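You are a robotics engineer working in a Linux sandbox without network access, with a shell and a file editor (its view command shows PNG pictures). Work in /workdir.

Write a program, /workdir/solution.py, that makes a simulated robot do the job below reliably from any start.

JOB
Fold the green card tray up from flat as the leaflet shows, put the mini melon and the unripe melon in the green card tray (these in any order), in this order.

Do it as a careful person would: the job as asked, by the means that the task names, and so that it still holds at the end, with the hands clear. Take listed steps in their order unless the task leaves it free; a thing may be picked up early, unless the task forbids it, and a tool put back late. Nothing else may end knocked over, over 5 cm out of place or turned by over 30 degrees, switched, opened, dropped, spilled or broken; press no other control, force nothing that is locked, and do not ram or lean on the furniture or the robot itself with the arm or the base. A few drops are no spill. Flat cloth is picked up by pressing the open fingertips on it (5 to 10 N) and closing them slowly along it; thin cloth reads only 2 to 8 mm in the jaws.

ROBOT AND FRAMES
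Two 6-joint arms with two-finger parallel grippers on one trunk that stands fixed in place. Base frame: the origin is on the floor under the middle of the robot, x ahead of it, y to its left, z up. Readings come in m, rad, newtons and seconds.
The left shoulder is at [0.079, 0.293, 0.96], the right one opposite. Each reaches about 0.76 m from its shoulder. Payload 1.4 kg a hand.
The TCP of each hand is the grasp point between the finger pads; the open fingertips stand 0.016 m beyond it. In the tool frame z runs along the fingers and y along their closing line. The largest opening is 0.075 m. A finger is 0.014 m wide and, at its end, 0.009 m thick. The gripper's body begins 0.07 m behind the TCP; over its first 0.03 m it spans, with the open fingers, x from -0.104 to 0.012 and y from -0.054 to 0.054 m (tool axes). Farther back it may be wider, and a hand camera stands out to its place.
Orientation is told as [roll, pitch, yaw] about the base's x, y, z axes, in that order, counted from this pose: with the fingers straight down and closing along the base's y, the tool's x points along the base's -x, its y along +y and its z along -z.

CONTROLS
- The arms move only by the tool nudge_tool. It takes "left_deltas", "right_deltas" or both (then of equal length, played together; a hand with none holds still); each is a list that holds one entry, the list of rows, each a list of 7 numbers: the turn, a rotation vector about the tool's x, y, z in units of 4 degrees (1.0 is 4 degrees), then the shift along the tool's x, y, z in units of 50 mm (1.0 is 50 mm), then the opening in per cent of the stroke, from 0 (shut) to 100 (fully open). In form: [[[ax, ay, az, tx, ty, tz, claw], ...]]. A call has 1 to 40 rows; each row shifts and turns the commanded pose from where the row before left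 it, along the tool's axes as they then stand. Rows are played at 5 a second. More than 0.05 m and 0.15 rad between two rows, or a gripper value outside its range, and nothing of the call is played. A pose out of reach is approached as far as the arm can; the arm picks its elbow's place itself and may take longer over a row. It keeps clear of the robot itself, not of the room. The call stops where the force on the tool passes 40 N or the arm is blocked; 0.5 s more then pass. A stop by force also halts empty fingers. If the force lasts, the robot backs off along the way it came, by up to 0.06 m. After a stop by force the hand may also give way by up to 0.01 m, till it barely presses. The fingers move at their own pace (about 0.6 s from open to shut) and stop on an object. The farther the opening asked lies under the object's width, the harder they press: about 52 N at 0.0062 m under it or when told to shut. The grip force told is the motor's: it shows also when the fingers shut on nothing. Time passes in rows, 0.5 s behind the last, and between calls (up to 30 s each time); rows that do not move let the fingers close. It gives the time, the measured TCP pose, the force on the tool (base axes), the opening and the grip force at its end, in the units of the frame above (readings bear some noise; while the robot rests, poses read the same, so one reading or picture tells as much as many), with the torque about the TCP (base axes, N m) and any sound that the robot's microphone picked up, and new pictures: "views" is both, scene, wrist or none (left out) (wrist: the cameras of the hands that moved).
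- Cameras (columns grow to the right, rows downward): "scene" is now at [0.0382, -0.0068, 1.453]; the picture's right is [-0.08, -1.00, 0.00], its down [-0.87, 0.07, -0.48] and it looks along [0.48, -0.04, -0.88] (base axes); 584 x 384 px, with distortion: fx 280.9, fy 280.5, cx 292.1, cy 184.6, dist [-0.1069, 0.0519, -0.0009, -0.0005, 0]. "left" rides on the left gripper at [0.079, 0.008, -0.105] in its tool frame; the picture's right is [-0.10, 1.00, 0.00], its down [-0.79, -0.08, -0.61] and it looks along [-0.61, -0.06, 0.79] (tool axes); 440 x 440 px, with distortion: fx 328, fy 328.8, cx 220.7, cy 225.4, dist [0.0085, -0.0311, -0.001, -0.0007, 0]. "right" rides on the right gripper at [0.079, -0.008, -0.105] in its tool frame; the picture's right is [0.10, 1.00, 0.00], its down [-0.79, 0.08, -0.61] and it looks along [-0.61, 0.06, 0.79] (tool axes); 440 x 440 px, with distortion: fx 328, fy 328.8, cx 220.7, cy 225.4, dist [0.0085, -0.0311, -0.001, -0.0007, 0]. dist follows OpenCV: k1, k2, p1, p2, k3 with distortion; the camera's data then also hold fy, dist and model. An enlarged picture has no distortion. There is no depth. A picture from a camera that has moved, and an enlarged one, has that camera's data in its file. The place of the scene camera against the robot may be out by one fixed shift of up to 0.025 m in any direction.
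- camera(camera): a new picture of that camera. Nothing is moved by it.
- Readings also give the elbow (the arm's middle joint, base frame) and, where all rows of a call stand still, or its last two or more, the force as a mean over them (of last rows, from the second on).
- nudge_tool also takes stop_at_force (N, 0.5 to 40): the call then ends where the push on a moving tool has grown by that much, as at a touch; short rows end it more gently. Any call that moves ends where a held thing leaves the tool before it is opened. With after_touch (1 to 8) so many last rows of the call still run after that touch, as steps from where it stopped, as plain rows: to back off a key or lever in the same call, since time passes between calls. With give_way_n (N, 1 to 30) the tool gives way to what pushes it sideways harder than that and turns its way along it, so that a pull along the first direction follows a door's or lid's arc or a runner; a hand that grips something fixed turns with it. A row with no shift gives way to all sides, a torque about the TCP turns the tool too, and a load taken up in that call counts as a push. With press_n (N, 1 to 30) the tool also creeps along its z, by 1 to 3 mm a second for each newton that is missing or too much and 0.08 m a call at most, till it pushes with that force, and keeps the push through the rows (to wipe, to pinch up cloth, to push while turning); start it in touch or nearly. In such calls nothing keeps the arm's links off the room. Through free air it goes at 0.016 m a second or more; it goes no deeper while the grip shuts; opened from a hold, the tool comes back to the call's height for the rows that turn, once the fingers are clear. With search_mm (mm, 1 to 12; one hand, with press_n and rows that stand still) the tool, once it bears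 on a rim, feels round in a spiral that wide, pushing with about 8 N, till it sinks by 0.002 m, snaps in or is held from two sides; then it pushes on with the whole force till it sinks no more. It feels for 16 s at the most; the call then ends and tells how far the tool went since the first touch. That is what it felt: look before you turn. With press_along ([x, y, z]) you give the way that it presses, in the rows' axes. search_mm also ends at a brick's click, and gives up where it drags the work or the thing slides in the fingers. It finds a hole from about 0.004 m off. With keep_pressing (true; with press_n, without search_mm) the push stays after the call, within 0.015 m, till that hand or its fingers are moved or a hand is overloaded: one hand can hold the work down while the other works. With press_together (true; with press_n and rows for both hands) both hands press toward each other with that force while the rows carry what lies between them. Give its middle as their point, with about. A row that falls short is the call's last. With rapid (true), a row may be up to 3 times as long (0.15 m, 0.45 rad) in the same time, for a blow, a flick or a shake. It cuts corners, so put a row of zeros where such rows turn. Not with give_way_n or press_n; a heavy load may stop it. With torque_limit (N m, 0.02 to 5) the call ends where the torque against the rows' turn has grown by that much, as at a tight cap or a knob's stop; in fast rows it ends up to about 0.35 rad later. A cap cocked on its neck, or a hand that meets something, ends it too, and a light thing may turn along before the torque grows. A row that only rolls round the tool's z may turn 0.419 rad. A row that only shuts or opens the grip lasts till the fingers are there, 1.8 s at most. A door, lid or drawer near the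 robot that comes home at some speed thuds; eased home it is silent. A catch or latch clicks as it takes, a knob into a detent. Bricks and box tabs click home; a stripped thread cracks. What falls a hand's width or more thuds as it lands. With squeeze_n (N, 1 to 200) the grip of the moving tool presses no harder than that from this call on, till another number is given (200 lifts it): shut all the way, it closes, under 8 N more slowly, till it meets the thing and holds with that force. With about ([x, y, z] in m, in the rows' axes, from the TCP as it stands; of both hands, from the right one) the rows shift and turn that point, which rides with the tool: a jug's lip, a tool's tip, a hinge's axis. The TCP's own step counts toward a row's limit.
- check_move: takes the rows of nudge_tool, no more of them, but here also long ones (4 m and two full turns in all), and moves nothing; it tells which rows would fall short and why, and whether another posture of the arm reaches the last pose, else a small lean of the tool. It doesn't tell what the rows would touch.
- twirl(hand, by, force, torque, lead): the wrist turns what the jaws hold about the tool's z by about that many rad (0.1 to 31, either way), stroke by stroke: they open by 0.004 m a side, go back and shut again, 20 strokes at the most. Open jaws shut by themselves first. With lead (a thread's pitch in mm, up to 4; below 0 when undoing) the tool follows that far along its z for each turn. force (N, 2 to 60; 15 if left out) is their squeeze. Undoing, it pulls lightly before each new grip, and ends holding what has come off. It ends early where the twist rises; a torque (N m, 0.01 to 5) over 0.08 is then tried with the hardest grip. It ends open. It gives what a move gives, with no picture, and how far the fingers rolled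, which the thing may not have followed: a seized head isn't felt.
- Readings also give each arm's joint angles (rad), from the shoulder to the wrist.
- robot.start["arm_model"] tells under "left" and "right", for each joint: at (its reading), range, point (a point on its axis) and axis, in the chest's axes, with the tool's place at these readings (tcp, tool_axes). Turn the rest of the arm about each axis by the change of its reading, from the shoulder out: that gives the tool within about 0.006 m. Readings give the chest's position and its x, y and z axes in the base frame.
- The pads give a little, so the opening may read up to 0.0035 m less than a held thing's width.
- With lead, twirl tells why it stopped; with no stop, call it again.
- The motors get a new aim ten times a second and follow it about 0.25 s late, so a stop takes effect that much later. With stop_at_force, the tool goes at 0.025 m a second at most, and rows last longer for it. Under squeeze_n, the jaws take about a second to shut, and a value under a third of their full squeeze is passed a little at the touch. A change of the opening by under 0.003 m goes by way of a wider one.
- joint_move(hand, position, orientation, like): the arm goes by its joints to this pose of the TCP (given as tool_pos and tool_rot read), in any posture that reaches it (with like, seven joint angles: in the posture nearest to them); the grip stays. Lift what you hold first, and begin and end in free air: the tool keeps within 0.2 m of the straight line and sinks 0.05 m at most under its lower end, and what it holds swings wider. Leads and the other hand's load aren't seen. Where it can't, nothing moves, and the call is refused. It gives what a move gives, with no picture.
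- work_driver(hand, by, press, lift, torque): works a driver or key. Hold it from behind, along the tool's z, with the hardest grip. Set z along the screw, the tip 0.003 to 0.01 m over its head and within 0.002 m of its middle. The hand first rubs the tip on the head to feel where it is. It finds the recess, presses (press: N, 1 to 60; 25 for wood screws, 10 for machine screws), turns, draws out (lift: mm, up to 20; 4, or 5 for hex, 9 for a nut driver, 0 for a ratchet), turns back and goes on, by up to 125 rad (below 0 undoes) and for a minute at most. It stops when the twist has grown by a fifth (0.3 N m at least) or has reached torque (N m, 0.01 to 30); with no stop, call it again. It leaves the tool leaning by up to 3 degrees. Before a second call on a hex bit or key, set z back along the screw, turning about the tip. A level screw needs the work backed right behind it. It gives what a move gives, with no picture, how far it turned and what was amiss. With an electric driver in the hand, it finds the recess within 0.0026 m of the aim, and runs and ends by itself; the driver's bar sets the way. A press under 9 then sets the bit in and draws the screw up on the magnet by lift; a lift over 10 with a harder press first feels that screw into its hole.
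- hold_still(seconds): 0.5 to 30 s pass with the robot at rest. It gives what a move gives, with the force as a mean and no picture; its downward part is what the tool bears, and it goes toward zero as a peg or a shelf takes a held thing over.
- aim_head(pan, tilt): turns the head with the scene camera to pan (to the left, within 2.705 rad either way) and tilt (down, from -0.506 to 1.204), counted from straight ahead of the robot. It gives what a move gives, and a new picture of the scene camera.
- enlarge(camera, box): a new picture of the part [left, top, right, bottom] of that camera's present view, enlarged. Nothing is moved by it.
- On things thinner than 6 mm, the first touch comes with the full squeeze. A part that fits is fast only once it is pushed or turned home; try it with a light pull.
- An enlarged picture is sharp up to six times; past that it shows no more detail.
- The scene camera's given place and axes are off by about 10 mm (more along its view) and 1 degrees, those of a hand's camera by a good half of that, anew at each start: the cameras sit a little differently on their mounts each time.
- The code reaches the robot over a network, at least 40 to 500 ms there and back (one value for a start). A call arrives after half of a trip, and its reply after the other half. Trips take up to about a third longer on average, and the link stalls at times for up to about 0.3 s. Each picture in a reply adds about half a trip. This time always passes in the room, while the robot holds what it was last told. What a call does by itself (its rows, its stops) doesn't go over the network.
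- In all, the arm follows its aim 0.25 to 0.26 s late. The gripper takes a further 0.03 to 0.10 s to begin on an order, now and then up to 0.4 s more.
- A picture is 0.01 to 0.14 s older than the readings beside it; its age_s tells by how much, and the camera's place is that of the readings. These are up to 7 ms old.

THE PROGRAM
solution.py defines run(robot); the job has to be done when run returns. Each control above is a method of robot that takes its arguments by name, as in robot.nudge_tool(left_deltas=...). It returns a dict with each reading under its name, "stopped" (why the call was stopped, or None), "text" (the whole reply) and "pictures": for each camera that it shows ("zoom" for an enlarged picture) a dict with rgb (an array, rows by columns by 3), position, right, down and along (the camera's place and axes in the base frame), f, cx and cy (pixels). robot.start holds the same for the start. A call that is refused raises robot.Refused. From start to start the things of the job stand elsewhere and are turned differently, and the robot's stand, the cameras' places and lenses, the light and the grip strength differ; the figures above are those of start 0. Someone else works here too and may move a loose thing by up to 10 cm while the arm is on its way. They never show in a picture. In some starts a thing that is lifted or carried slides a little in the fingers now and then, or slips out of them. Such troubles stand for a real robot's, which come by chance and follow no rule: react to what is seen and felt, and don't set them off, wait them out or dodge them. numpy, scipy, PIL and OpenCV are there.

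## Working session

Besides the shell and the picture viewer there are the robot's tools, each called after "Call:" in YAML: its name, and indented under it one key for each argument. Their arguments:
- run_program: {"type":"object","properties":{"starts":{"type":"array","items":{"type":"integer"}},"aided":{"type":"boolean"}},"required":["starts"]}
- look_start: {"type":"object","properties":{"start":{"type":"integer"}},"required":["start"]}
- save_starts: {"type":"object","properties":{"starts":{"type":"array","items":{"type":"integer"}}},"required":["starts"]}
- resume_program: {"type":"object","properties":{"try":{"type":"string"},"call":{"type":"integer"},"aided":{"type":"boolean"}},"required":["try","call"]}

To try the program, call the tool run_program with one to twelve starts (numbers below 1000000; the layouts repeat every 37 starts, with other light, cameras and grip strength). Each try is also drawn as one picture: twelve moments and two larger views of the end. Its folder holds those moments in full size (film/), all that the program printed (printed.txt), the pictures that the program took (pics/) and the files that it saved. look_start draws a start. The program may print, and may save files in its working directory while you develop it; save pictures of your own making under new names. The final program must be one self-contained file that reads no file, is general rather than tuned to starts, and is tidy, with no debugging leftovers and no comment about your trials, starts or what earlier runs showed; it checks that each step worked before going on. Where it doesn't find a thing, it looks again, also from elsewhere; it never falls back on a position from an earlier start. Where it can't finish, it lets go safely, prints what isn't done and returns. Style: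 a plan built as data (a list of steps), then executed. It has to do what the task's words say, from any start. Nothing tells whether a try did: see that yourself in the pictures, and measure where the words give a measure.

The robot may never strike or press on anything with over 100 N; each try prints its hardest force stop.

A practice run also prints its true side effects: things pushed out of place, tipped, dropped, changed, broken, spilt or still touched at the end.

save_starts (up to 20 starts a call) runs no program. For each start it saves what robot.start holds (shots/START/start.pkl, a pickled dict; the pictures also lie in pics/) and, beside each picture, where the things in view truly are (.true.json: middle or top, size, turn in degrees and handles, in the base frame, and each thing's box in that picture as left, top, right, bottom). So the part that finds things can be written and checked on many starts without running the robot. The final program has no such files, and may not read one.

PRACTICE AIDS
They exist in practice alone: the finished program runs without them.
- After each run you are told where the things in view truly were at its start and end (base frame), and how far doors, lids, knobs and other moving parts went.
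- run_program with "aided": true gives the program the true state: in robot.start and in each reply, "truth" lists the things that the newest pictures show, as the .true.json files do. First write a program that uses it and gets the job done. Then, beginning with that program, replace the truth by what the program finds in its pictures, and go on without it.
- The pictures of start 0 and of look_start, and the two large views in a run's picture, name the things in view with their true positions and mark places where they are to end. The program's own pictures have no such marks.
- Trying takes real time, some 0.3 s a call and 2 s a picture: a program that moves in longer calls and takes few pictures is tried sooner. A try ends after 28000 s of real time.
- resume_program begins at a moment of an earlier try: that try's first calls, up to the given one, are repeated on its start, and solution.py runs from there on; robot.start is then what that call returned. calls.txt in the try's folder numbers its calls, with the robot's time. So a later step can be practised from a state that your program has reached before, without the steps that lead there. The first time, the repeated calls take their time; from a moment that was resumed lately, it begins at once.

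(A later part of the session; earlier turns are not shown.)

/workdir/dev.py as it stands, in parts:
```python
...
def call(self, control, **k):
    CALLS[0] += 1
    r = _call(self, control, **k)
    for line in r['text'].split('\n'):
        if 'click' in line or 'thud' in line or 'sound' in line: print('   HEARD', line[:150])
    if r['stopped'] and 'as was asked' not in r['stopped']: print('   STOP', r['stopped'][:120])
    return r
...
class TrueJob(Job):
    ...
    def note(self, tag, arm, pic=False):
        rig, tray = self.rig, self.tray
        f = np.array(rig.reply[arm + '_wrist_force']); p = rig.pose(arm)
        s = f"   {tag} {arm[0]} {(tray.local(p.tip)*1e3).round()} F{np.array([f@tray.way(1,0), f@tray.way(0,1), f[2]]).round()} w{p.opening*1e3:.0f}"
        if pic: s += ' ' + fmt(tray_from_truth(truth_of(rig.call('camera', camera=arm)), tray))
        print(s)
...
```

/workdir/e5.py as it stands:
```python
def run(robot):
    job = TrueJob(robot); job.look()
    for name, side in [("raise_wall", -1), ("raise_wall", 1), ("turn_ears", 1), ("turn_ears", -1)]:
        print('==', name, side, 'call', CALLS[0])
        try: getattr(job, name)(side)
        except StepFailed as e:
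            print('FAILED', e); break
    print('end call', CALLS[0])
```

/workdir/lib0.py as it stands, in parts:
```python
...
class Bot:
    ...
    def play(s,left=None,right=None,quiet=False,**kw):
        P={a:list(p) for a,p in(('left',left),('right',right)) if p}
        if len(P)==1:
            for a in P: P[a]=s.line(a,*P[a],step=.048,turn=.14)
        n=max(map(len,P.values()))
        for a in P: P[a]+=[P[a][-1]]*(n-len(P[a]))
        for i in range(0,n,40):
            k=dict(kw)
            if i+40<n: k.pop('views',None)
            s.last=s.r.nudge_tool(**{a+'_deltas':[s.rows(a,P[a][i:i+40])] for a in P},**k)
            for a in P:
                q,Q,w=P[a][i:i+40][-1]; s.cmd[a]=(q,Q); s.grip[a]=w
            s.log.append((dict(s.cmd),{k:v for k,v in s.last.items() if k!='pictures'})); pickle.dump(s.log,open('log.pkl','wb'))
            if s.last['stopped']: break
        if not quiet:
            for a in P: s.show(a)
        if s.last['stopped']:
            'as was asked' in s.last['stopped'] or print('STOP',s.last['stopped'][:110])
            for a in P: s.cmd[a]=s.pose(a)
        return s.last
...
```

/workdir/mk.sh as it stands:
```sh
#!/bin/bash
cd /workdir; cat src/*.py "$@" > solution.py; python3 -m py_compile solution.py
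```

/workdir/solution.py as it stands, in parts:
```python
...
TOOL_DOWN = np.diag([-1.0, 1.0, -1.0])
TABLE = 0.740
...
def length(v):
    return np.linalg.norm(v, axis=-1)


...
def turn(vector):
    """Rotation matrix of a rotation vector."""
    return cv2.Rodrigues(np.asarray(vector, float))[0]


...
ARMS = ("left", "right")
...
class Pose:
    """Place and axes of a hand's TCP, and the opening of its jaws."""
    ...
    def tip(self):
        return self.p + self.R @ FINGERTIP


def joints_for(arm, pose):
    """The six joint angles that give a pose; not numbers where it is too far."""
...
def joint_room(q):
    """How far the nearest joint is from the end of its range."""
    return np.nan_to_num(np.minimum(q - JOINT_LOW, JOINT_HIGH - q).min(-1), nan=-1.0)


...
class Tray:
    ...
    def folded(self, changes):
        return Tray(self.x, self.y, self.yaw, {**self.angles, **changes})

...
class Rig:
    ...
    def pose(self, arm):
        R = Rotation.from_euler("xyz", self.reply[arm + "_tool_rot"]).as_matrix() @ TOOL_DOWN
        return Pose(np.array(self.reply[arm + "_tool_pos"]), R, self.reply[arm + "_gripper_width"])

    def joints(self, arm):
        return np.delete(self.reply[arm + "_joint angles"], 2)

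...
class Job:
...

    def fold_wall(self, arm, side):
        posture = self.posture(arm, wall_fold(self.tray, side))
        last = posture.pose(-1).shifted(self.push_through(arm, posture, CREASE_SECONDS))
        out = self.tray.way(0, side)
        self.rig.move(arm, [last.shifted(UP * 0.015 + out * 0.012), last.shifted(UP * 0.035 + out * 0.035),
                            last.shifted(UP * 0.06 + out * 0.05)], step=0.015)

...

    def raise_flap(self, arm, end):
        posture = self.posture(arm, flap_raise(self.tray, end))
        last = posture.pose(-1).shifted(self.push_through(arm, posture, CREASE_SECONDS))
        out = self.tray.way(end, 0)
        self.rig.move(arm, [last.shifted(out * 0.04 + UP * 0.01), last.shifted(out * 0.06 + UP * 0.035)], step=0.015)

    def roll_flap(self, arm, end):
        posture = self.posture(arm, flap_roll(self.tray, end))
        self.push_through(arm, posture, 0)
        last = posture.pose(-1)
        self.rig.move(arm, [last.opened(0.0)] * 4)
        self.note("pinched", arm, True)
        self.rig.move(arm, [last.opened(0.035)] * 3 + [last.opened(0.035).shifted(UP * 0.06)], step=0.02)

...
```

Call:
run_program:
  starts: [21,58,95]
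  aided: true

```text
start 21: the program crashed; ended at 9 s after 5 calls; force stops 0; side effects: melon tray is still touched; picture: runs/033_start21/film.png
truly, at the start (base frame, m): green card tray middle [0.41, 0.066, 0.741], turned -60.0 degrees; mini melon middle [0.679, -0.071, 0.772], turned -18.0 degrees; green card tray inside top [0.413, 0.068, 0.743], turned -60.0 degrees; unripe melon middle [0.712, 0.023, 0.772], turned 162.0 degrees; green card tray left outer wall middle [0.331, 0.2, 0.741], turned to 0.0 degrees (shut 90.0, open 0.0); green card tray left wall top middle [0.314, 0.23, 0.741], turned to 0.0 degrees (shut 90.0, open 0.0); green card tray left back ear middle [0.419, 0.246, 0.741], turned to 0.0 degrees (shut 90.0, open 0.0); green card tray left inner wall middle [0.297, 0.259, 0.741], turned to 0.0 degrees (shut 90.0, open 0.0); leaflet middle [0.526, 0.331, 0.873], turned -36.0 degrees; green card tray left front ear middle [0.248, 0.146, 0.741], turned to 0.0 degrees (shut 90.0, open 0.0); green card tray right front ear middle [0.4, -0.115, 0.741], turned to 0.0 degrees (shut 90.0, open 0.0); green card tray back wall middle [0.497, 0.116, 0.741], turned to 0.0 degrees (shut 90.0, open 0.0); green card tray front wall middle [0.323, 0.015, 0.741], turned to 0.0 degrees (shut 90.0, open 0.0); green card tray right outer wall middle [0.488, -0.068, 0.741], turned to 0.0 degrees (shut 90.0, open 0.0); green card tray right wall top middle [0.505, -0.098, 0.741], turned to 0.0 degrees (shut 90.0, open 0.0); green card tray right inner wall middle [0.523, -0.128, 0.741], turned to 0.0 degrees (shut 90.0, open 0.0)
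truly, at the end (base frame, m): green card tray middle [0.41, 0.066, 0.741], turned -60.0 degrees; mini melon middle [0.679, -0.071, 0.772], turned -18.0 degrees; green card tray inside top [0.413, 0.068, 0.743], turned -60.0 degrees; unripe melon middle [0.712, 0.023, 0.772], turned 162.0 degrees; green card tray back wall middle [0.497, 0.116, 0.741], turned to 0.0 degrees (shut 90.0, open 0.0); green card tray right outer wall middle [0.488, -0.068, 0.741], turned to 0.0 degrees (shut 90.0, open 0.0); green card tray right back ear middle [0.571, -0.015, 0.741], turned to 0.0 degrees (shut 90.0, open 0.0); green card tray front wall middle [0.323, 0.015, 0.742], turned to -0.0 degrees (shut 90.0, open 0.0); green card tray right wall top middle [0.505, -0.098, 0.742], turned to -0.0 degrees (shut 90.0, open 0.0); green card tray right front ear middle [0.4, -0.115, 0.741], turned to 0.0 degrees (shut 90.0, open 0.0); green card tray right inner wall middle [0.523, -0.128, 0.742], turned to -0.0 degrees (shut 90.0, open 0.0); green card tray left outer wall middle [0.331, 0.2, 0.742], turned to 0.0 degrees (shut 90.0, open 0.0); green card tray left back ear middle [0.419, 0.246, 0.741], turned to 0.0 degrees (shut 90.0, open 0.0); green card tray left wall top middle [0.314, 0.23, 0.742], turned to -0.0 degrees (shut 90.0, open 0.0); green card tray left front ear middle [0.248, 0.146, 0.742], turned to -0.0 degrees (shut 90.0, open 0.0); melon rest middle [0.695, -0.024, 0.744], turned -18.0 degrees
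truly, parts that move: green card tray left outer wall turns from 90 (shut) to 0 (open) degrees: 0 at the start, 0 to 0 on the way, 0 at the end; green card tray left wall top turns from 90 (shut) to 0 (open) degrees: 0 at the start, 0 to 0 on the way, -0 at the end; green card tray left back ear turns from 90 (shut) to 0 (open) degrees: 0 at the start, 0 to 0 on the way, 0 at the end; green card tray left inner wall turns from 90 (shut) to 0 (open) degrees: 0 at the start, 0 to 0 on the way, 0 at the end; green card tray left front ear turns from 90 (shut) to 0 (open) degrees: 0 at the start, 0 to 0 on the way, -0 at the end; green card tray right front ear turns from 90 (shut) to 0 (open) degrees: 0 at the start, 0 to 0 on the way, 0 at the end; green card tray back wall turns from 90 (shut) to 0 (open) degrees: 0 at the start, 0 to 0 on the way, 0 at the end; green card tray front wall turns from 90 (shut) to 0 (open) degrees: 0 at the start, 0 to 0 on the way, -0 at the end
#1 0s look (0.410,0.066,-60) W0,0 [-1 E0,0 O0 I0] [+1 E0,0 O0 I0]
== raise_wall -1 call 1
   hold l [43. 28.  2.] F[-5.  4. 29.] w0
Traceback (most recent call last):
  File "solution.py", line 873, in run
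    try: getattr(job, name)(side)
         ~~~~~~~~~~~~~~~~~~^^^^^^
  File "solution.py", line 774, in raise_wall
    self.lift_edge(arm, crease)
    ~~~~~~~~~~~~~~^^^^^^^^^^^^^
  File "solution.py", line 709, in lift_edge
    rig, posture = self.rig, self.posture(arm, edge_lift(self.tray, crease))
                             ~~~~~~~~~~~~^^^^^^^^^^^^^^^^^^^^^^^^^^^^^^^^^^^
  File "solution.py", line 867, in posture
    print(f"   posture {arm[0]} at {(T.local(p.path[0].point)*1e3).round()} z({R[:,2]@T.way(1,0):.2f},{R[:,2]@T.way(0,1):.2f}) x{np.degrees(np.arctan2(R[:,0]@T.way(0,1),R[:,0]@T.way(1,0))):.0f} cost {p.cost:.1f}")
                                                                                                                                                                                                        ^^^^^^
AttributeError: 'Posture' object has no attribute 'cost'

start 58: the program crashed; ended at 9 s after 5 calls; force stops 0; side effects: melon tray is still touched; picture: runs/033_start58/film.png
truly, at the start (base frame, m): green card tray middle [0.41, 0.066, 0.741], turned -60.0 degrees; mini melon middle [0.679, -0.071, 0.772], turned -18.0 degrees; green card tray inside top [0.413, 0.068, 0.743], turned -60.0 degrees; unripe melon middle [0.712, 0.023, 0.772], turned 162.0 degrees; green card tray left front ear middle [0.248, 0.146, 0.741], turned to 0.0 degrees (shut 90.0, open 0.0); green card tray left outer wall middle [0.331, 0.2, 0.741], turned to 0.0 degrees (shut 90.0, open 0.0); green card tray left wall top middle [0.314, 0.23, 0.741], turned to 0.0 degrees (shut 90.0, open 0.0); green card tray left inner wall middle [0.297, 0.259, 0.741], turned to 0.0 degrees (shut 90.0, open 0.0); green card tray front wall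 middle [0.323, 0.015, 0.741], turned to 0.0 degrees (shut 90.0, open 0.0); green card tray left back ear middle [0.419, 0.246, 0.741], turned to 0.0 degrees (shut 90.0, open 0.0); green card tray back wall middle [0.497, 0.116, 0.741], turned to 0.0 degrees (shut 90.0, open 0.0); leaflet middle [0.526, 0.331, 0.873], turned -36.0 degrees; green card tray right front ear middle [0.4, -0.115, 0.741], turned to 0.0 degrees (shut 90.0, open 0.0); green card tray right outer wall middle [0.488, -0.068, 0.741], turned to 0.0 degrees (shut 90.0, open 0.0); green card tray right back ear middle [0.571, -0.015, 0.741], turned to 0.0 degrees (shut 90.0, open 0.0); green card tray right wall top middle [0.505, -0.098, 0.741], turned to 0.0 degrees (shut 90.0, open 0.0)
truly, at the end (base frame, m): green card tray middle [0.41, 0.066, 0.741], turned -60.0 degrees; mini melon middle [0.679, -0.071, 0.772], turned -18.0 degrees; green card tray inside top [0.413, 0.068, 0.743], turned -60.0 degrees; unripe melon middle [0.712, 0.023, 0.772], turned 162.0 degrees; green card tray back wall middle [0.497, 0.116, 0.741], turned to 0.0 degrees (shut 90.0, open 0.0); green card tray right outer wall middle [0.488, -0.068, 0.741], turned to 0.0 degrees (shut 90.0, open 0.0); green card tray right back ear middle [0.571, -0.015, 0.741], turned to 0.0 degrees (shut 90.0, open 0.0); green card tray front wall middle [0.323, 0.015, 0.742], turned to -0.0 degrees (shut 90.0, open 0.0); green card tray right wall top middle [0.505, -0.098, 0.742], turned to -0.0 degrees (shut 90.0, open 0.0); green card tray right front ear middle [0.4, -0.115, 0.741], turned to 0.0 degrees (shut 90.0, open 0.0); green card tray right inner wall middle [0.523, -0.128, 0.742], turned to -0.0 degrees (shut 90.0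, open 0.0); green card tray left outer wall middle [0.331, 0.2, 0.742], turned to 0.0 degrees (shut 90.0, open 0.0); green card tray left back ear middle [0.419, 0.246, 0.741], turned to 0.0 degrees (shut 90.0, open 0.0); green card tray left wall top middle [0.314, 0.23, 0.742], turned to -0.0 degrees (shut 90.0, open 0.0); green card tray left front ear middle [0.248, 0.146, 0.742], turned to -0.0 degrees (shut 90.0, open 0.0); melon rest middle [0.695, -0.024, 0.744], turned -18.0 degrees
truly, parts that move: green card tray left front ear turns from 90 (shut) to 0 (open) degrees: 0 at the start, 0 to 0 on the way, -0 at the end; green card tray left outer wall turns from 90 (shut) to 0 (open) degrees: 0 at the start, 0 to 0 on the way, 0 at the end; green card tray left wall top turns from 90 (shut) to 0 (open) degrees: 0 at the start, 0 to 0 on the way, -0 at the end; green card tray left inner wall turns from 90 (shut) to 0 (open) degrees: 0 at the start, 0 to 0 on the way, 0 at the end; green card tray front wall turns from 90 (shut) to 0 (open) degrees: 0 at the start, 0 to 0 on the way, -0 at the end; green card tray left back ear turns from 90 (shut) to 0 (open) degrees: 0 at the start, 0 to 0 on the way, 0 at the end; green card tray back wall turns from 90 (shut) to 0 (open) degrees: 0 at the start, 0 to 0 on the way, 0 at the end; green card tray right front ear turns from 90 (shut) to 0 (open) degrees: 0 at the start, 0 to 0 on the way, 0 at the end
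#1 0s look (0.410,0.066,-60) W0,0 [-1 E0,0 O0 I0] [+1 E0,0 O0 I0]
== raise_wall -1 call 1
   hold l [43. 26.  2.] F[-0.  6. 29.] w0
Traceback (most recent call last):
  File "solution.py", line 873, in run
    try: getattr(job, name)(side)
         ~~~~~~~~~~~~~~~~~~^^^^^^
  File "solution.py", line 774, in raise_wall
    self.lift_edge(arm, crease)
    ~~~~~~~~~~~~~~^^^^^^^^^^^^^
  File "solution.py", line 709, in lift_edge
    rig, posture = self.rig, self.posture(arm, edge_lift(self.tray, crease))
                             ~~~~~~~~~~~~^^^^^^^^^^^^^^^^^^^^^^^^^^^^^^^^^^^
  File "solution.py", line 867, in posture
    print(f"   posture {arm[0]} at {(T.local(p.path[0].point)*1e3).round()} z({R[:,2]@T.way(1,0):.2f},{R[:,2]@T.way(0,1):.2f}) x{np.degrees(np.arctan2(R[:,0]@T.way(0,1),R[:,0]@T.way(1,0))):.0f} cost {p.cost:.1f}")
                                                                                                                                                                                                        ^^^^^^
AttributeError: 'Posture' object has no attribute 'cost'

start 95: the program crashed; ended at 8 s after 5 calls; force stops 0; side effects: melon tray is still touched; picture: runs/033_start95/film.png
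truly, at the start (base frame, m): green card tray middle [0.41, 0.066, 0.741], turned -60.0 degrees; mini melon middle [0.679, -0.071, 0.772], turned -18.0 degrees; green card tray inside top [0.413, 0.068, 0.743], turned -60.0 degrees; unripe melon middle [0.712, 0.023, 0.772], turned 162.0 degrees; green card tray left front ear middle [0.248, 0.146, 0.741], turned to 0.0 degrees (shut 90.0, open 0.0); green card tray left outer wall middle [0.331, 0.2, 0.741], turned to 0.0 degrees (shut 90.0, open 0.0); green card tray left wall top middle [0.314, 0.23, 0.741], turned to 0.0 degrees (shut 90.0, open 0.0); green card tray front wall middle [0.323, 0.015, 0.741], turned to 0.0 degrees (shut 90.0, open 0.0); green card tray left inner wall middle [0.297, 0.259, 0.741], turned to 0.0 degrees (shut 90.0, open 0.0); green card tray left back ear middle [0.419, 0.246, 0.741], turned to 0.0 degrees (shut 90.0, open 0.0); green card tray back wall middle [0.497, 0.116, 0.741], turned to 0.0 degrees (shut 90.0, open 0.0); leaflet middle [0.526, 0.331, 0.873], turned -36.0 degrees; green card tray right front ear middle [0.4, -0.115, 0.741], turned to 0.0 degrees (shut 90.0, open 0.0); green card tray right outer wall middle [0.488, -0.068, 0.741], turned to 0.0 degrees (shut 90.0, open 0.0); green card tray right back ear middle [0.571, -0.015, 0.741], turned to 0.0 degrees (shut 90.0, open 0.0); green card tray right wall top middle [0.505, -0.098, 0.741], turned to 0.0 degrees (shut 90.0, open 0.0)
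truly, at the end (base frame, m): green card tray middle [0.41, 0.066, 0.741], turned -60.0 degrees; mini melon middle [0.679, -0.071, 0.772], turned -18.0 degrees; green card tray inside top [0.413, 0.068, 0.743], turned -60.0 degrees; unripe melon middle [0.712, 0.023, 0.772], turned 162.0 degrees; green card tray back wall middle [0.497, 0.116, 0.741], turned to 0.0 degrees (shut 90.0, open 0.0); green card tray right outer wall middle [0.488, -0.068, 0.741], turned to 0.0 degrees (shut 90.0, open 0.0); green card tray right back ear middle [0.571, -0.015, 0.741], turned to 0.0 degrees (shut 90.0, open 0.0); green card tray front wall middle [0.323, 0.015, 0.742], turned to -0.0 degrees (shut 90.0, open 0.0); green card tray right wall top middle [0.505, -0.098, 0.742], turned to -0.0 degrees (shut 90.0, open 0.0); green card tray right front ear middle [0.4, -0.115, 0.741], turned to 0.0 degrees (shut 90.0, open 0.0); green card tray right inner wall middle [0.523, -0.128, 0.742], turned to -0.0 degrees (shut 90.0, open 0.0); green card tray left outer wall middle [0.331, 0.2, 0.741], turned to 0.0 degrees (shut 90.0, open 0.0); green card tray left back ear middle [0.419, 0.246, 0.741], turned to 0.0 degrees (shut 90.0, open 0.0); green card tray left wall top middle [0.314, 0.23, 0.742], turned to -0.0 degrees (shut 90.0, open 0.0); green card tray left front ear middle [0.248, 0.146, 0.742], turned to -0.0 degrees (shut 90.0, open 0.0); melon rest middle [0.695, -0.024, 0.744], turned -18.0 degrees
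truly, parts that move: green card tray left front ear turns from 90 (shut) to 0 (open) degrees: 0 at the start, 0 to 0 on the way, -0 at the end; green card tray left outer wall turns from 90 (shut) to 0 (open) degrees: 0 at the start, 0 to 0 on the way, 0 at the end; green card tray left wall top turns from 90 (shut) to 0 (open) degrees: 0 at the start, 0 to 0 on the way, -0 at the end; green card tray front wall turns from 90 (shut) to 0 (open) degrees: 0 at the start, 0 to 0 on the way, -0 at the end; green card tray left inner wall turns from 90 (shut) to 0 (open) degrees: 0 at the start, 0 to 0 on the way, 0 at the end; green card tray left back ear turns from 90 (shut) to 0 (open) degrees: 0 at the start, 0 to 0 on the way, 0 at the end; green card tray back wall turns from 90 (shut) to 0 (open) degrees: 0 at the start, 0 to 0 on the way, 0 at the end; green card tray right front ear turns from 90 (shut) to 0 (open) degrees: 0 at the start, 0 to 0 on the way, 0 at the end
#1 0s look (0.410,0.066,-60) W0,0 [-1 E0,0 O0 I0] [+1 E0,0 O0 I0]
== raise_wall -1 call 1
   hold l [44. 26.  2.] F[-0.  6. 28.] w0
Traceback (most recent call last):
  File "solution.py", line 873, in run
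    try: getattr(job, name)(side)
         ~~~~~~~~~~~~~~~~~~^^^^^^
  File "solution.py", line 774, in raise_wall
    self.lift_edge(arm, crease)
    ~~~~~~~~~~~~~~^^^^^^^^^^^^^
  File "solution.py", line 709, in lift_edge
    rig, posture = self.rig, self.posture(arm, edge_lift(self.tray, crease))
                             ~~~~~~~~~~~~^^^^^^^^^^^^^^^^^^^^^^^^^^^^^^^^^^^
  File "solution.py", line 867, in posture
    print(f"   posture {arm[0]} at {(T.local(p.path[0].point)*1e3).round()} z({R[:,2]@T.way(1,0):.2f},{R[:,2]@T.way(0,1):.2f}) x{np.degrees(np.arctan2(R[:,0]@T.way(0,1),R[:,0]@T.way(1,0))):.0f} cost {p.cost:.1f}")
                                                                                                                                                                                                        ^^^^^^
AttributeError: 'Posture' object has no attribute 'cost'
```

```bash
cd /workdir; sed -i 's/ cost {p.cost:.1f}")/")/' dev.py; cat > mock.py <<'EOF'
"""Kinematic smoke test: python3 mock.py START.  Strokes are assumed to work."""
import sys, json, pickle, numpy as np
G = {}; exec(compile(open('/workdir/solution.py').read(), 'solution.py', 'exec'), G); globals().update({k: v for k, v in G.items() if not k.startswith('__')})
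N = int(sys.argv[1]) if len(sys.argv) > 1 else 21
class Refused(Exception): pass
class Robot:
    Refused = Refused
    def __init__(s):
        s.start = pickle.load(open(f'/workdir/shots/{N}/start.pkl', 'rb')); s.clock = 0; s.calls = 0
        s.things = list({t['name']: t for c in ('scene', 'left', 'right') for t in json.load(open(f'/workdir/shots/{N}/pics/000_{c}.true.json'))['things']}.values())
        s.P = {a: Pose(np.array(s.start[a+'_tool_pos']), Rotation.from_euler('xyz', s.start[a+'_tool_rot']).as_matrix() @ TOOL_DOWN, .075) for a in ARMS}
    def reply(s, stopped=None, **k):
        s.calls += 1; r = dict(stopped=stopped, text='', clock=s.clock, **k)
        for a, P in s.P.items():
            q = joints_for(a, P)
            if joint_room(q) < -0.03: print('   MOCK out of range', a, q)
            r.update({a+'_tool_pos': list(P.p), a+'_tool_rot': list(Rotation.from_matrix(P.R @ TOOL_DOWN).as_euler('xyz')), a+'_gripper_width': P.opening,
                      a+'_joint angles': list(np.insert(q, 2, 0)), a+'_wrist_force': [0, 0, 0], a+'_finger_force': 0})
        return r
    def nudge_tool(s, stop_at_force=None, **k):
        s.clock += .7
        for a in ARMS:
            for row in k.get(a+'_deltas', [[]])[0]:
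                row = np.array(row); P = s.P[a]; s.clock += .2
                assert len(k[a+'_deltas'][0]) <= 40 and length(row[3:6]) <= 1 and length(row[:3])*np.radians(4) <= .15 and np.isfinite(row).all(), row
                s.P[a] = P = Pose(P.p + P.R @ row[3:6]*.05, P.R @ turn(row[:3]*np.radians(4)), row[6]*.00075)
                if stop_at_force and P.tip[2] < TABLE + .002: return s.reply('as was asked')
        return s.reply()
    def joint_move(s, **k): s.clock += 1; return s.reply()
    def hold_still(s, seconds): s.clock += seconds; return s.reply()
    def camera(s, camera): return s.reply(pictures={camera: s.start['pictures'][camera]}, truth=s.things if s.calls < 2 else [])
def after(name, f):
    old = getattr(Job, name)
    def new(self, *a):
        r = old(self, *a); self.tray = self.tray.folded({k: np.radians(v) for k, v in f(*a).items()}); return r
    setattr(Job, name, new)
after('lift_edge', lambda arm, c: {c: 24} if c[0] == 'wall' else {c: 12, ('inner', c[1]): 10})
after('fold_wall', lambda arm, s: {('wall', s): 85})
after('turn_ear', lambda arm, e, s: {('ear', e, s): 78})
after('raise_flap', lambda arm, e: {('outer', e): 50, ('inner', e): 20})
after('roll_flap', lambda arm, e: {('outer', e): 90, ('inner', e): 180})
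R = Robot(); G['run'](R); print('mock clock', round(R.clock), 'calls', R.calls)
EOF
./mk.sh dev.py e5.py; time python3 mock.py 21 | cut -c1-110 | tail -32
```

```text
   at edge r [ 41. -95.   5.] F[0. 0. 0.] w0
#11 18s look (0.410,0.066,-60) W24,0 [-1 E0,0 O0 I0] [+1 E0,0 O0 I0]
   posture r at [ 100. -128.   12.] z(-0.37,0.07) x-178
   pushed r [106. -31.  23.] F[0. 0. 0.] w0 (0.410,0.066,-60) W24,0 [-1 E0,0 O0 I0] [+1 E0,0 O0 I0]
#18 37s look (0.410,0.066,-60) W85,0 [-1 E0,0 O0 I0] [+1 E0,0 O0 I0]
== raise_wall 1 call 19
   hold r [ 45. -30.   2.] F[0. 0. 0.] w0
   posture l at [  0. 132.   0.] z(-0.00,0.10) x-180
   touch l [ -0. 155.   2.] F[0. 0. 0.] w0
   at edge l [ -7. 103.  -9.] F[0. 0. 0.] w0
#29 60s look (0.410,0.066,-60) W85,24 [-1 E0,0 O0 I0] [+1 E0,0 O0 I0]
   posture l at [  0. 128.  12.] z(0.37,-0.07) x-146
   pushed l [-10.  26.  23.] F[0. 0. 0.] w0 (0.410,0.066,-60) W85,24 [-1 E0,0 O0 I0] [+1 E0,0 O0 I0]
#36 79s look (0.410,0.066,-60) W85,85 [-1 E0,0 O0 I0] [+1 E0,0 O0 I0]
== turn_ears 1 call 37
   hold l [-40.  -0.   0.] F[0. 0. 0.] w0
   posture r at [156. -75.  47.] z(0.00,0.00) x-120
   pushed r [ 89. -60.  49.] F[0. 0. 0.] w0 (0.410,0.066,-60) W85,85 [-1 E0,0 O0 I0] [+1 E0,0 O0 I0]
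#47 104s look (0.410,0.066,-60) W85,85 [-1 E0,0 O0 I0] [+1 E78,0 O0 I0]
   posture r at [156.  75.  47.] z(-0.16,0.32) x-177
   pushed r [91. 55. 59.] F[0. 0. 0.] w0 (0.410,0.066,-60) W85,85 [-1 E0,0 O0 I0] [+1 E78,0 O0 I0]
#52 115s look (0.410,0.066,-60) W85,85 [-1 E0,0 O0 I0] [+1 E78,78 O0 I0]
== turn_ears -1 call 53
   hold r [40.  0.  0.] F[0. 0. 0.] w0
   posture l at [-156.  -75.   47.] z(-0.00,-0.17) x-59
   pushed l [-90. -55.  53.] F[0. 0. 0.] w0 (0.410,0.066,-60) W85,85 [-1 E0,0 O0 I0] [+1 E78,78 O0 I0]
#63 140s look (0.410,0.066,-60) W85,85 [-1 E78,0 O0 I0] [+1 E78,78 O0 I0]
   posture l at [-156.   75.   47.] z(0.00,0.00) x-30
   pushed l [-85.  58.  52.] F[0. 0. 0.] w0 (0.410,0.066,-60) W85,85 [-1 E78,0 O0 I0] [+1 E78,78 O0 I0]
#68 149s look (0.410,0.066,-60) W85,85 [-1 E78,78 O0 I0] [+1 E78,78 O0 I0]
end call 69
mock clock 150 calls 69
real	0m3.083s
user	0m4.966s
sys	0m0.130s
```

Call:
run_program:
  starts: [21,58]
  aided: true

```text
start 21: the program ran to its end; ended at 90 s after 57 calls; force stops 0; side effects: melon tray is still touched; picture: runs/034_start21/film.png
truly, at the start (base frame, m): green card tray middle [0.41, 0.066, 0.741], turned -60.0 degrees; mini melon middle [0.679, -0.071, 0.772], turned -18.0 degrees; green card tray inside top [0.413, 0.068, 0.743], turned -60.0 degrees; unripe melon middle [0.712, 0.023, 0.772], turned 162.0 degrees; green card tray left outer wall middle [0.331, 0.2, 0.741], turned to 0.0 degrees (shut 90.0, open 0.0); green card tray left wall top middle [0.314, 0.23, 0.741], turned to 0.0 degrees (shut 90.0, open 0.0); green card tray left back ear middle [0.419, 0.246, 0.741], turned to 0.0 degrees (shut 90.0, open 0.0); green card tray left inner wall middle [0.297, 0.259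, 0.741], turned to 0.0 degrees (shut 90.0, open 0.0); leaflet middle [0.526, 0.331, 0.873], turned -36.0 degrees; green card tray left front ear middle [0.248, 0.146, 0.741], turned to 0.0 degrees (shut 90.0, open 0.0); green card tray right front ear middle [0.4, -0.115, 0.741], turned to 0.0 degrees (shut 90.0, open 0.0); green card tray back wall middle [0.497, 0.116, 0.741], turned to 0.0 degrees (shut 90.0, open 0.0); green card tray front wall middle [0.323, 0.015, 0.741], turned to 0.0 degrees (shut 90.0, open 0.0); green card tray right outer wall middle [0.488, -0.068, 0.741], turned to 0.0 degrees (shut 90.0, open 0.0); green card tray right wall top middle [0.505, -0.098, 0.741], turned to 0.0 degrees (shut 90.0, open 0.0); green card tray right inner wall middle [0.523, -0.128, 0.741], turned to 0.0 degrees (shut 90.0, open 0.0)
truly, at the end (base frame, m): green card tray middle [0.41, 0.067, 0.741], turned -60.0 degrees; mini melon middle [0.679, -0.071, 0.772], turned -18.0 degrees; green card tray inside top [0.413, 0.069, 0.743], turned -60.0 degrees; unripe melon middle [0.712, 0.023, 0.772], turned 162.0 degrees; green card tray back wall middle [0.497, 0.118, 0.742], turned to -0.0 degrees (shut 90.0, open 0.0); green card tray front wall middle [0.347, 0.031, 0.773], turned to 83.9 degrees (shut 90.0, open 0.0); green card tray right front ear middle [0.422, -0.1, 0.771], turned to -3.4 degrees (shut 90.0, open 0.0); green card tray right outer wall middle [0.488, -0.066, 0.742], turned to 0.0 degrees (shut 90.0, open 0.0); green card tray right back ear middle [0.572, -0.013, 0.742], turned to 0.7 degrees (shut 90.0, open 0.0); green card tray right inner wall middle [0.523, -0.126, 0.742], turned to -0.0 degrees (shut 90.0, open 0.0); leaflet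 middle [0.526, 0.331, 0.873], turned -36.0 degrees; green card tray left front ear middle [0.27, 0.16, 0.771], turned to -3.7 degrees (shut 90.0, open 0.0); green card tray left outer wall middle [0.332, 0.201, 0.742], turned to 0.0 degrees (shut 90.0, open 0.0); melon rest middle [0.695, -0.024, 0.744], turned -18.0 degrees; green card tray left wall top middle [0.314, 0.231, 0.742], turned to -0.0 degrees (shut 90.0, open 0.0); green card tray left inner wall middle [0.297, 0.261, 0.742], turned to -0.0 degrees (shut 90.0, open 0.0)
truly, parts that move: green card tray left outer wall turns from 90 (shut) to 0 (open) degrees: 0 at the start, 0 to 0 on the way, 0 at the end; green card tray left wall top turns from 90 (shut) to 0 (open) degrees: 0 at the start, 0 to 0 on the way, -0 at the end; green card tray left back ear turns from 90 (shut) to 0 (open) degrees: 0 at the start, 0 to 0.4 on the way, 0.4 at the end; green card tray left inner wall turns from 90 (shut) to 0 (open) degrees: 0 at the start, 0 to 0 on the way, -0 at the end; green card tray left front ear turns from 90 (shut) to 0 (open) degrees: 0 at the start, -16.2 to 0 on the way, -3.7 at the end; green card tray right front ear turns from 90 (shut) to 0 (open) degrees: 0 at the start, -16.2 to 0 on the way, -3.4 at the end; green card tray back wall turns from 90 (shut) to 0 (open) degrees: 0 at the start, 0 to 0.8 on the way, -0 at the end; green card tray front wall turns from 90 (shut) to 0 (open) degrees: 0 at the start, 0 to 142.3 on the way, 83.9 at the end
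#1 0s look (0.410,0.066,-60) W0,0 [-1 E0,0 O0 I0] [+1 E0,0 O0 I0]
== raise_wall -1 call 1
   hold l [43. 28.  2.] F[-4.  4. 27.] w0
   posture r at [  40. -132.    0.] z(-0.13,-0.10) x179
   touch r [  40. -156.    0.] F[ 1. -1.  2.] w0
   at edge r [  42. -133.    1.] F[ -2. -10.   1.] w0
   lifted r [  42. -105.   53.] F[ 1. -9.  3.] w0 (0.410,0.066,-60) W58,0 [-1 E0,0 O0 I0] [+1 E0,0 O0 I0]
#13 20s look (0.410,0.066,-60) W25,0 [-1 E0,0 O0 I0] [+1 E0,0 O0 I0]
   posture r at [  70. -127.   13.] z(-0.37,0.07) x-178
   pushed r [ 70. -32.  34.] F[ 3. -5. 13.] w0 (0.409,0.065,-60) W141,0 [-1 E-11,0 O0 I0] [+1 E-11,0 O0 I0]
#20 39s look (0.409,0.065,-60) W84,0 [-1 E-4,0 O0 I0] [+1 E-3,0 O0 I0]
== raise_wall 1 call 21
   hold r [ 42. -33.  -2.] F[ 6. -9. 30.] w0
   posture l at [ 40. 132.   0.] z(0.13,0.10) x179
   touch l [ 41. 159.  10.] F[-2. -1.  2.] w0
   at edge l [ 36. 108.   0.] F[8. 5. 8.] w0
#31 62s look (0.409,0.066,-60) W84,0 [-1 E-4,0 O0 I0] [+1 E-3,0 O0 I0]
   posture l at [ 40. 132.   0.] z(0.13,0.10) x179
   touch l [ 42. 157.  16.] F[-4. -3.  2.] w0
   at edge l [ 30. 101.   4.] F[1. 1. 2.] w0
#37 68s look (0.410,0.066,-60) W84,0 [-1 E-4,0 O0 I0] [+1 E-3,0 O0 I0]
   posture l at [  0. 132.   0.] z(-0.00,0.10) x-180
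   touch l [  0. 153.   7.] F[ 5.  4. -1.] w0
   at edge l [ -5. 130.  -1.] F[-8.  2.  1.] w0
   lifted l [-7. 80. 36.] F[ 6.  4. -2.] w0 (0.410,0.067,-60) W84,0 [-1 E-4,0 O0 I0] [+1 E-3,1 O0 I0]
#45 77s look (0.410,0.067,-60) W84,0 [-1 E-4,0 O0 I0] [+1 E-3,1 O0 I0]
   posture l at [  0. 132.   0.] z(-0.00,0.10) x-180
   touch l [ -0. 153.  10.] F[ 6.  4. -2.] w0
   at edge l [ -6. 112.   1.] F[5. 6. 1.] w0
#51 84s look (0.410,0.067,-60) W84,0 [-1 E-4,0 O0 I0] [+1 E-3,1 O0 I0]
   posture l at [  0. 132.   0.] z(-0.00,0.10) x-180
   touch l [  2. 156.  15.] F[-6. -4.  1.] w0
   at edge l [ -7. 104.   4.] F[-6. -4.  0.] w0
#57 90s look (0.410,0.067,-60) W84,0 [-1 E-4,0 O0 I0] [+1 E-3,1 O0 I0]
FAILED the wall does not stay up
end call 57

start 58: the program ran to its end; ended at 181 s after 86 calls; force stops 0; side effects: none; picture: runs/034_start58/film.png
truly, at the start (base frame, m): green card tray middle [0.41, 0.066, 0.741], turned -60.0 degrees; mini melon middle [0.679, -0.071, 0.772], turned -18.0 degrees; green card tray inside top [0.413, 0.068, 0.743], turned -60.0 degrees; unripe melon middle [0.712, 0.023, 0.772], turned 162.0 degrees; green card tray left front ear middle [0.248, 0.146, 0.741], turned to 0.0 degrees (shut 90.0, open 0.0); green card tray left outer wall middle [0.331, 0.2, 0.741], turned to 0.0 degrees (shut 90.0, open 0.0); green card tray left wall top middle [0.314, 0.23, 0.741], turned to 0.0 degrees (shut 90.0, open 0.0); green card tray left inner wall middle [0.297, 0.259, 0.741], turned to 0.0 degrees (shut 90.0, open 0.0); green card tray front wall middle [0.323, 0.015, 0.741], turned to 0.0 degrees (shut 90.0, open 0.0); green card tray left back ear middle [0.419, 0.246, 0.741], turned to 0.0 degrees (shut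 90.0, open 0.0); green card tray back wall middle [0.497, 0.116, 0.741], turned to 0.0 degrees (shut 90.0, open 0.0); leaflet middle [0.526, 0.331, 0.873], turned -36.0 degrees; green card tray right front ear middle [0.4, -0.115, 0.741], turned to 0.0 degrees (shut 90.0, open 0.0); green card tray right outer wall middle [0.488, -0.068, 0.741], turned to 0.0 degrees (shut 90.0, open 0.0); green card tray right back ear middle [0.571, -0.015, 0.741], turned to 0.0 degrees (shut 90.0, open 0.0); green card tray right wall top middle [0.505, -0.098, 0.741], turned to 0.0 degrees (shut 90.0, open 0.0)
truly, at the end (base frame, m): green card tray middle [0.41, 0.067, 0.741], turned -60.0 degrees; green card tray inside top [0.413, 0.069, 0.743], turned -60.0 degrees; unripe melon middle [0.712, 0.023, 0.772], turned 162.0 degrees; green card tray left back ear middle [0.387, 0.2, 0.779], turned to 77.9 degrees (shut 90.0, open 0.0); green card tray right front ear middle [0.431, -0.071, 0.78], turned to 71.1 degrees (shut 90.0, open 0.0); green card tray front wall middle [0.341, 0.027, 0.771], turned to 70.3 degrees (shut 90.0, open 0.0); green card tray right back ear middle [0.521, -0.023, 0.778], turned to 62.6 degrees (shut 90.0, open 0.0); green card tray right outer wall middle [0.488, -0.067, 0.742], turned to 0.0 degrees (shut 90.0, open 0.0); green card tray back wall middle [0.477, 0.106, 0.772], turned to 74.2 degrees (shut 90.0, open 0.0); green card tray left outer wall middle [0.331, 0.201, 0.742], turned to 0.0 degrees (shut 90.0, open 0.0); green card tray left front ear middle [0.302, 0.151, 0.78], turned to 75.7 degrees (shut 90.0, open 0.0); green card tray left wall top middle [0.314, 0.231, 0.742], turned to -0.0 degrees (shut 90.0, open 0.0); green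 card tray right wall top middle [0.506, -0.097, 0.742], turned to -0.0 degrees (shut 90.0, open 0.0); green card tray left inner wall middle [0.296, 0.26, 0.742], turned to -0.0 degrees (shut 90.0, open 0.0); green card tray right inner wall middle [0.523, -0.127, 0.742], turned to -0.0 degrees (shut 90.0, open 0.0); leaflet middle [0.526, 0.331, 0.873], turned -36.0 degrees
truly, parts that move: green card tray left front ear turns from 90 (shut) to 0 (open) degrees: 0 at the start, -14.6 to 146.3 on the way, 75.7 at the end; green card tray left outer wall turns from 90 (shut) to 0 (open) degrees: 0 at the start, 0 to 0 on the way, 0 at the end; green card tray left wall top turns from 90 (shut) to 0 (open) degrees: 0 at the start, 0 to 0 on the way, -0 at the end; green card tray left inner wall turns from 90 (shut) to 0 (open) degrees: 0 at the start, 0 to 0 on the way, -0 at the end; green card tray front wall turns from 90 (shut) to 0 (open) degrees: 0 at the start, 0 to 141.9 on the way, 70.3 at the end; green card tray left back ear turns from 90 (shut) to 0 (open) degrees: 0 at the start, -0.8 to 153.1 on the way, 77.9 at the end; green card tray back wall turns from 90 (shut) to 0 (open) degrees: 0 at the start, 0 to 139.4 on the way, 74.2 at the end; green card tray right front ear turns from 90 (shut) to 0 (open) degrees: 0 at the start, -14.6 to 141.2 on the way, 71.1 at the end
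1 E0,0 O0 I0] [+1 E0,0 O0 I0]
#13 23s look (0.410,0.066,-60) W25,0 [-1 E0,0 O0 I0] [+1 E0,0 O0 I0]
   posture r at [  70. -127.   13.] z(-0.37,0.07) x-178
   pushed r [ 69. -33.  34.] F[ 1. -5. 12.] w0 (0.409,0.065,-60) W140,0 [-1 E-10,0 O0 I0] [+1 E-10,0 O0 I0]
#20 42s look (0.409,0.065,-60) W84,0 [-1 E-1,0 O0 I0] [+1 E-1,0 O0 I0]
== raise_wall 1 call 21
   hold r [ 43. -33.  -2.] F[ 6. -8. 30.] w0
   posture l at [  0. 132.   0.] z(-0.00,0.10) x-180
   touch l [  2. 155.  15.] F[ 3.  2. -1.] w0
   at edge l [ -9. 108.   4.] F[ 6.  5. -1.] w0
#31 64s look (0.410,0.066,-60) W84,0 [-1 E-1,0 O0 I0] [+1 E-1,0 O0 I0]
   posture l at [  0. 132.   0.] z(-0.00,0.10) x-180
   touch l [ -0. 155.   4.] F[-3. -1. -0.] w0
   at edge l [ -4. 130.  -3.] F[-7.  3.  2.] w0
   lifted l [ -4. 116.  37.] F[ 1. 11. -0.] w0 (0.410,0.066,-60) W84,39 [-1 E-1,0 O0 I0] [+1 E-1,0 O0 I0]
#39 74s look (0.410,0.066,-60) W84,16 [-1 E-1,0 O0 I0] [+1 E-1,0 O0 I0]
   posture l at [  0. 130.   3.] z(0.37,-0.07) x-146
   pushed l [-2. 29. 43.] F[1. 3. 8.] w0 (0.410,0.067,-60) W84,139 [-1 E-1,0 O0 I0] [+1 E-1,-7 O0 I0]
#47 95s look (0.410,0.067,-60) W84,82 [-1 E-1,-1 O0 I0] [+1 E-1,-1 O0 I0]
== turn_ears 1 call 48
   hold l [-82.  -2.   2.] F[-9.  0. 30.] w0
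   posture r at [156.  77.  47.] z(0.00,0.32) x180
   pushed r [99. 56. 61.] F[ 2. -6.  0.] w0 (0.410,0.067,-60) W84,70 [-1 E-1,-1 O0 I0] [+1 E-1,124 O0 I0]
#59 120s look (0.410,0.067,-60) W84,73 [-1 E-1,-1 O0 I0] [+1 E-1,63 O0 I0]
   posture r at [156. -76.  47.] z(0.00,0.00) x-150
   pushed r [ 97. -56.  48.] F[ 1.  8. -2.] w0 (0.410,0.066,-60) W69,73 [-1 E-1,-1 O0 I0] [+1 E141,63 O0 I0]
#64 129s look (0.410,0.066,-60) W69,73 [-1 E-1,-1 O0 I0] [+1 E71,63 O0 I0]
== turn_ears -1 call 65
   hold r [45. -2. -1.] F[ 6. -2. 29.] w0
   posture l at [-156.   85.   45.] z(0.17,0.17) x121
   pushed l [-86.  61.  60.] F[-3. -2.  2.] w0 (0.410,0.066,-60) W69,82 [-1 E-1,9 O0 I0] [+1 E71,63 O0 I0]
#75 156s look (0.410,0.067,-60) W69,82 [-1 E-1,9 O0 I0] [+1 E71,63 O0 I0]
   posture l at [-156.  -87.   44.] z(-0.00,-0.17) x-59
   pushed l [-95. -68.  57.] F[-3.  0.  1.] w0 (0.410,0.067,-60) W70,82 [-1 E146,9 O0 I0] [+1 E71,63 O0 I0]
#80 170s look (0.410,0.067,-60) W70,82 [-1 E76,9 O0 I0] [+1 E71,63 O0 I0]
   posture l at [-156.   71.   48.] z(0.00,0.00) x-30
   pushed l [-92.  57.  53.] F[-5. -3.  1.] w0 (0.410,0.067,-60) W70,74 [-1 E76,153 O0 I0] [+1 E71,63 O0 I0]
#85 179s look (0.410,0.067,-60) W70,74 [-1 E76,78 O0 I0] [+1 E71,63 O0 I0]
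end call 86
```

```bash
cd /workdir; ls -l --time-style=full-iso runs/034_start*/film.png runs/034_start*/printed.txt | cut -c30-
```

```text
818 1970-01-01 00:00:00.000000000 +0000 runs/034_start21/film.png
994 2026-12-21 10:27:34.864870106 +0000 runs/034_start21/printed.txt
927 1970-01-01 00:00:00.000000000 +0000 runs/034_start58/film.png
870 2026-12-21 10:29:47.595983665 +0000 runs/034_start58/printed.txt
```

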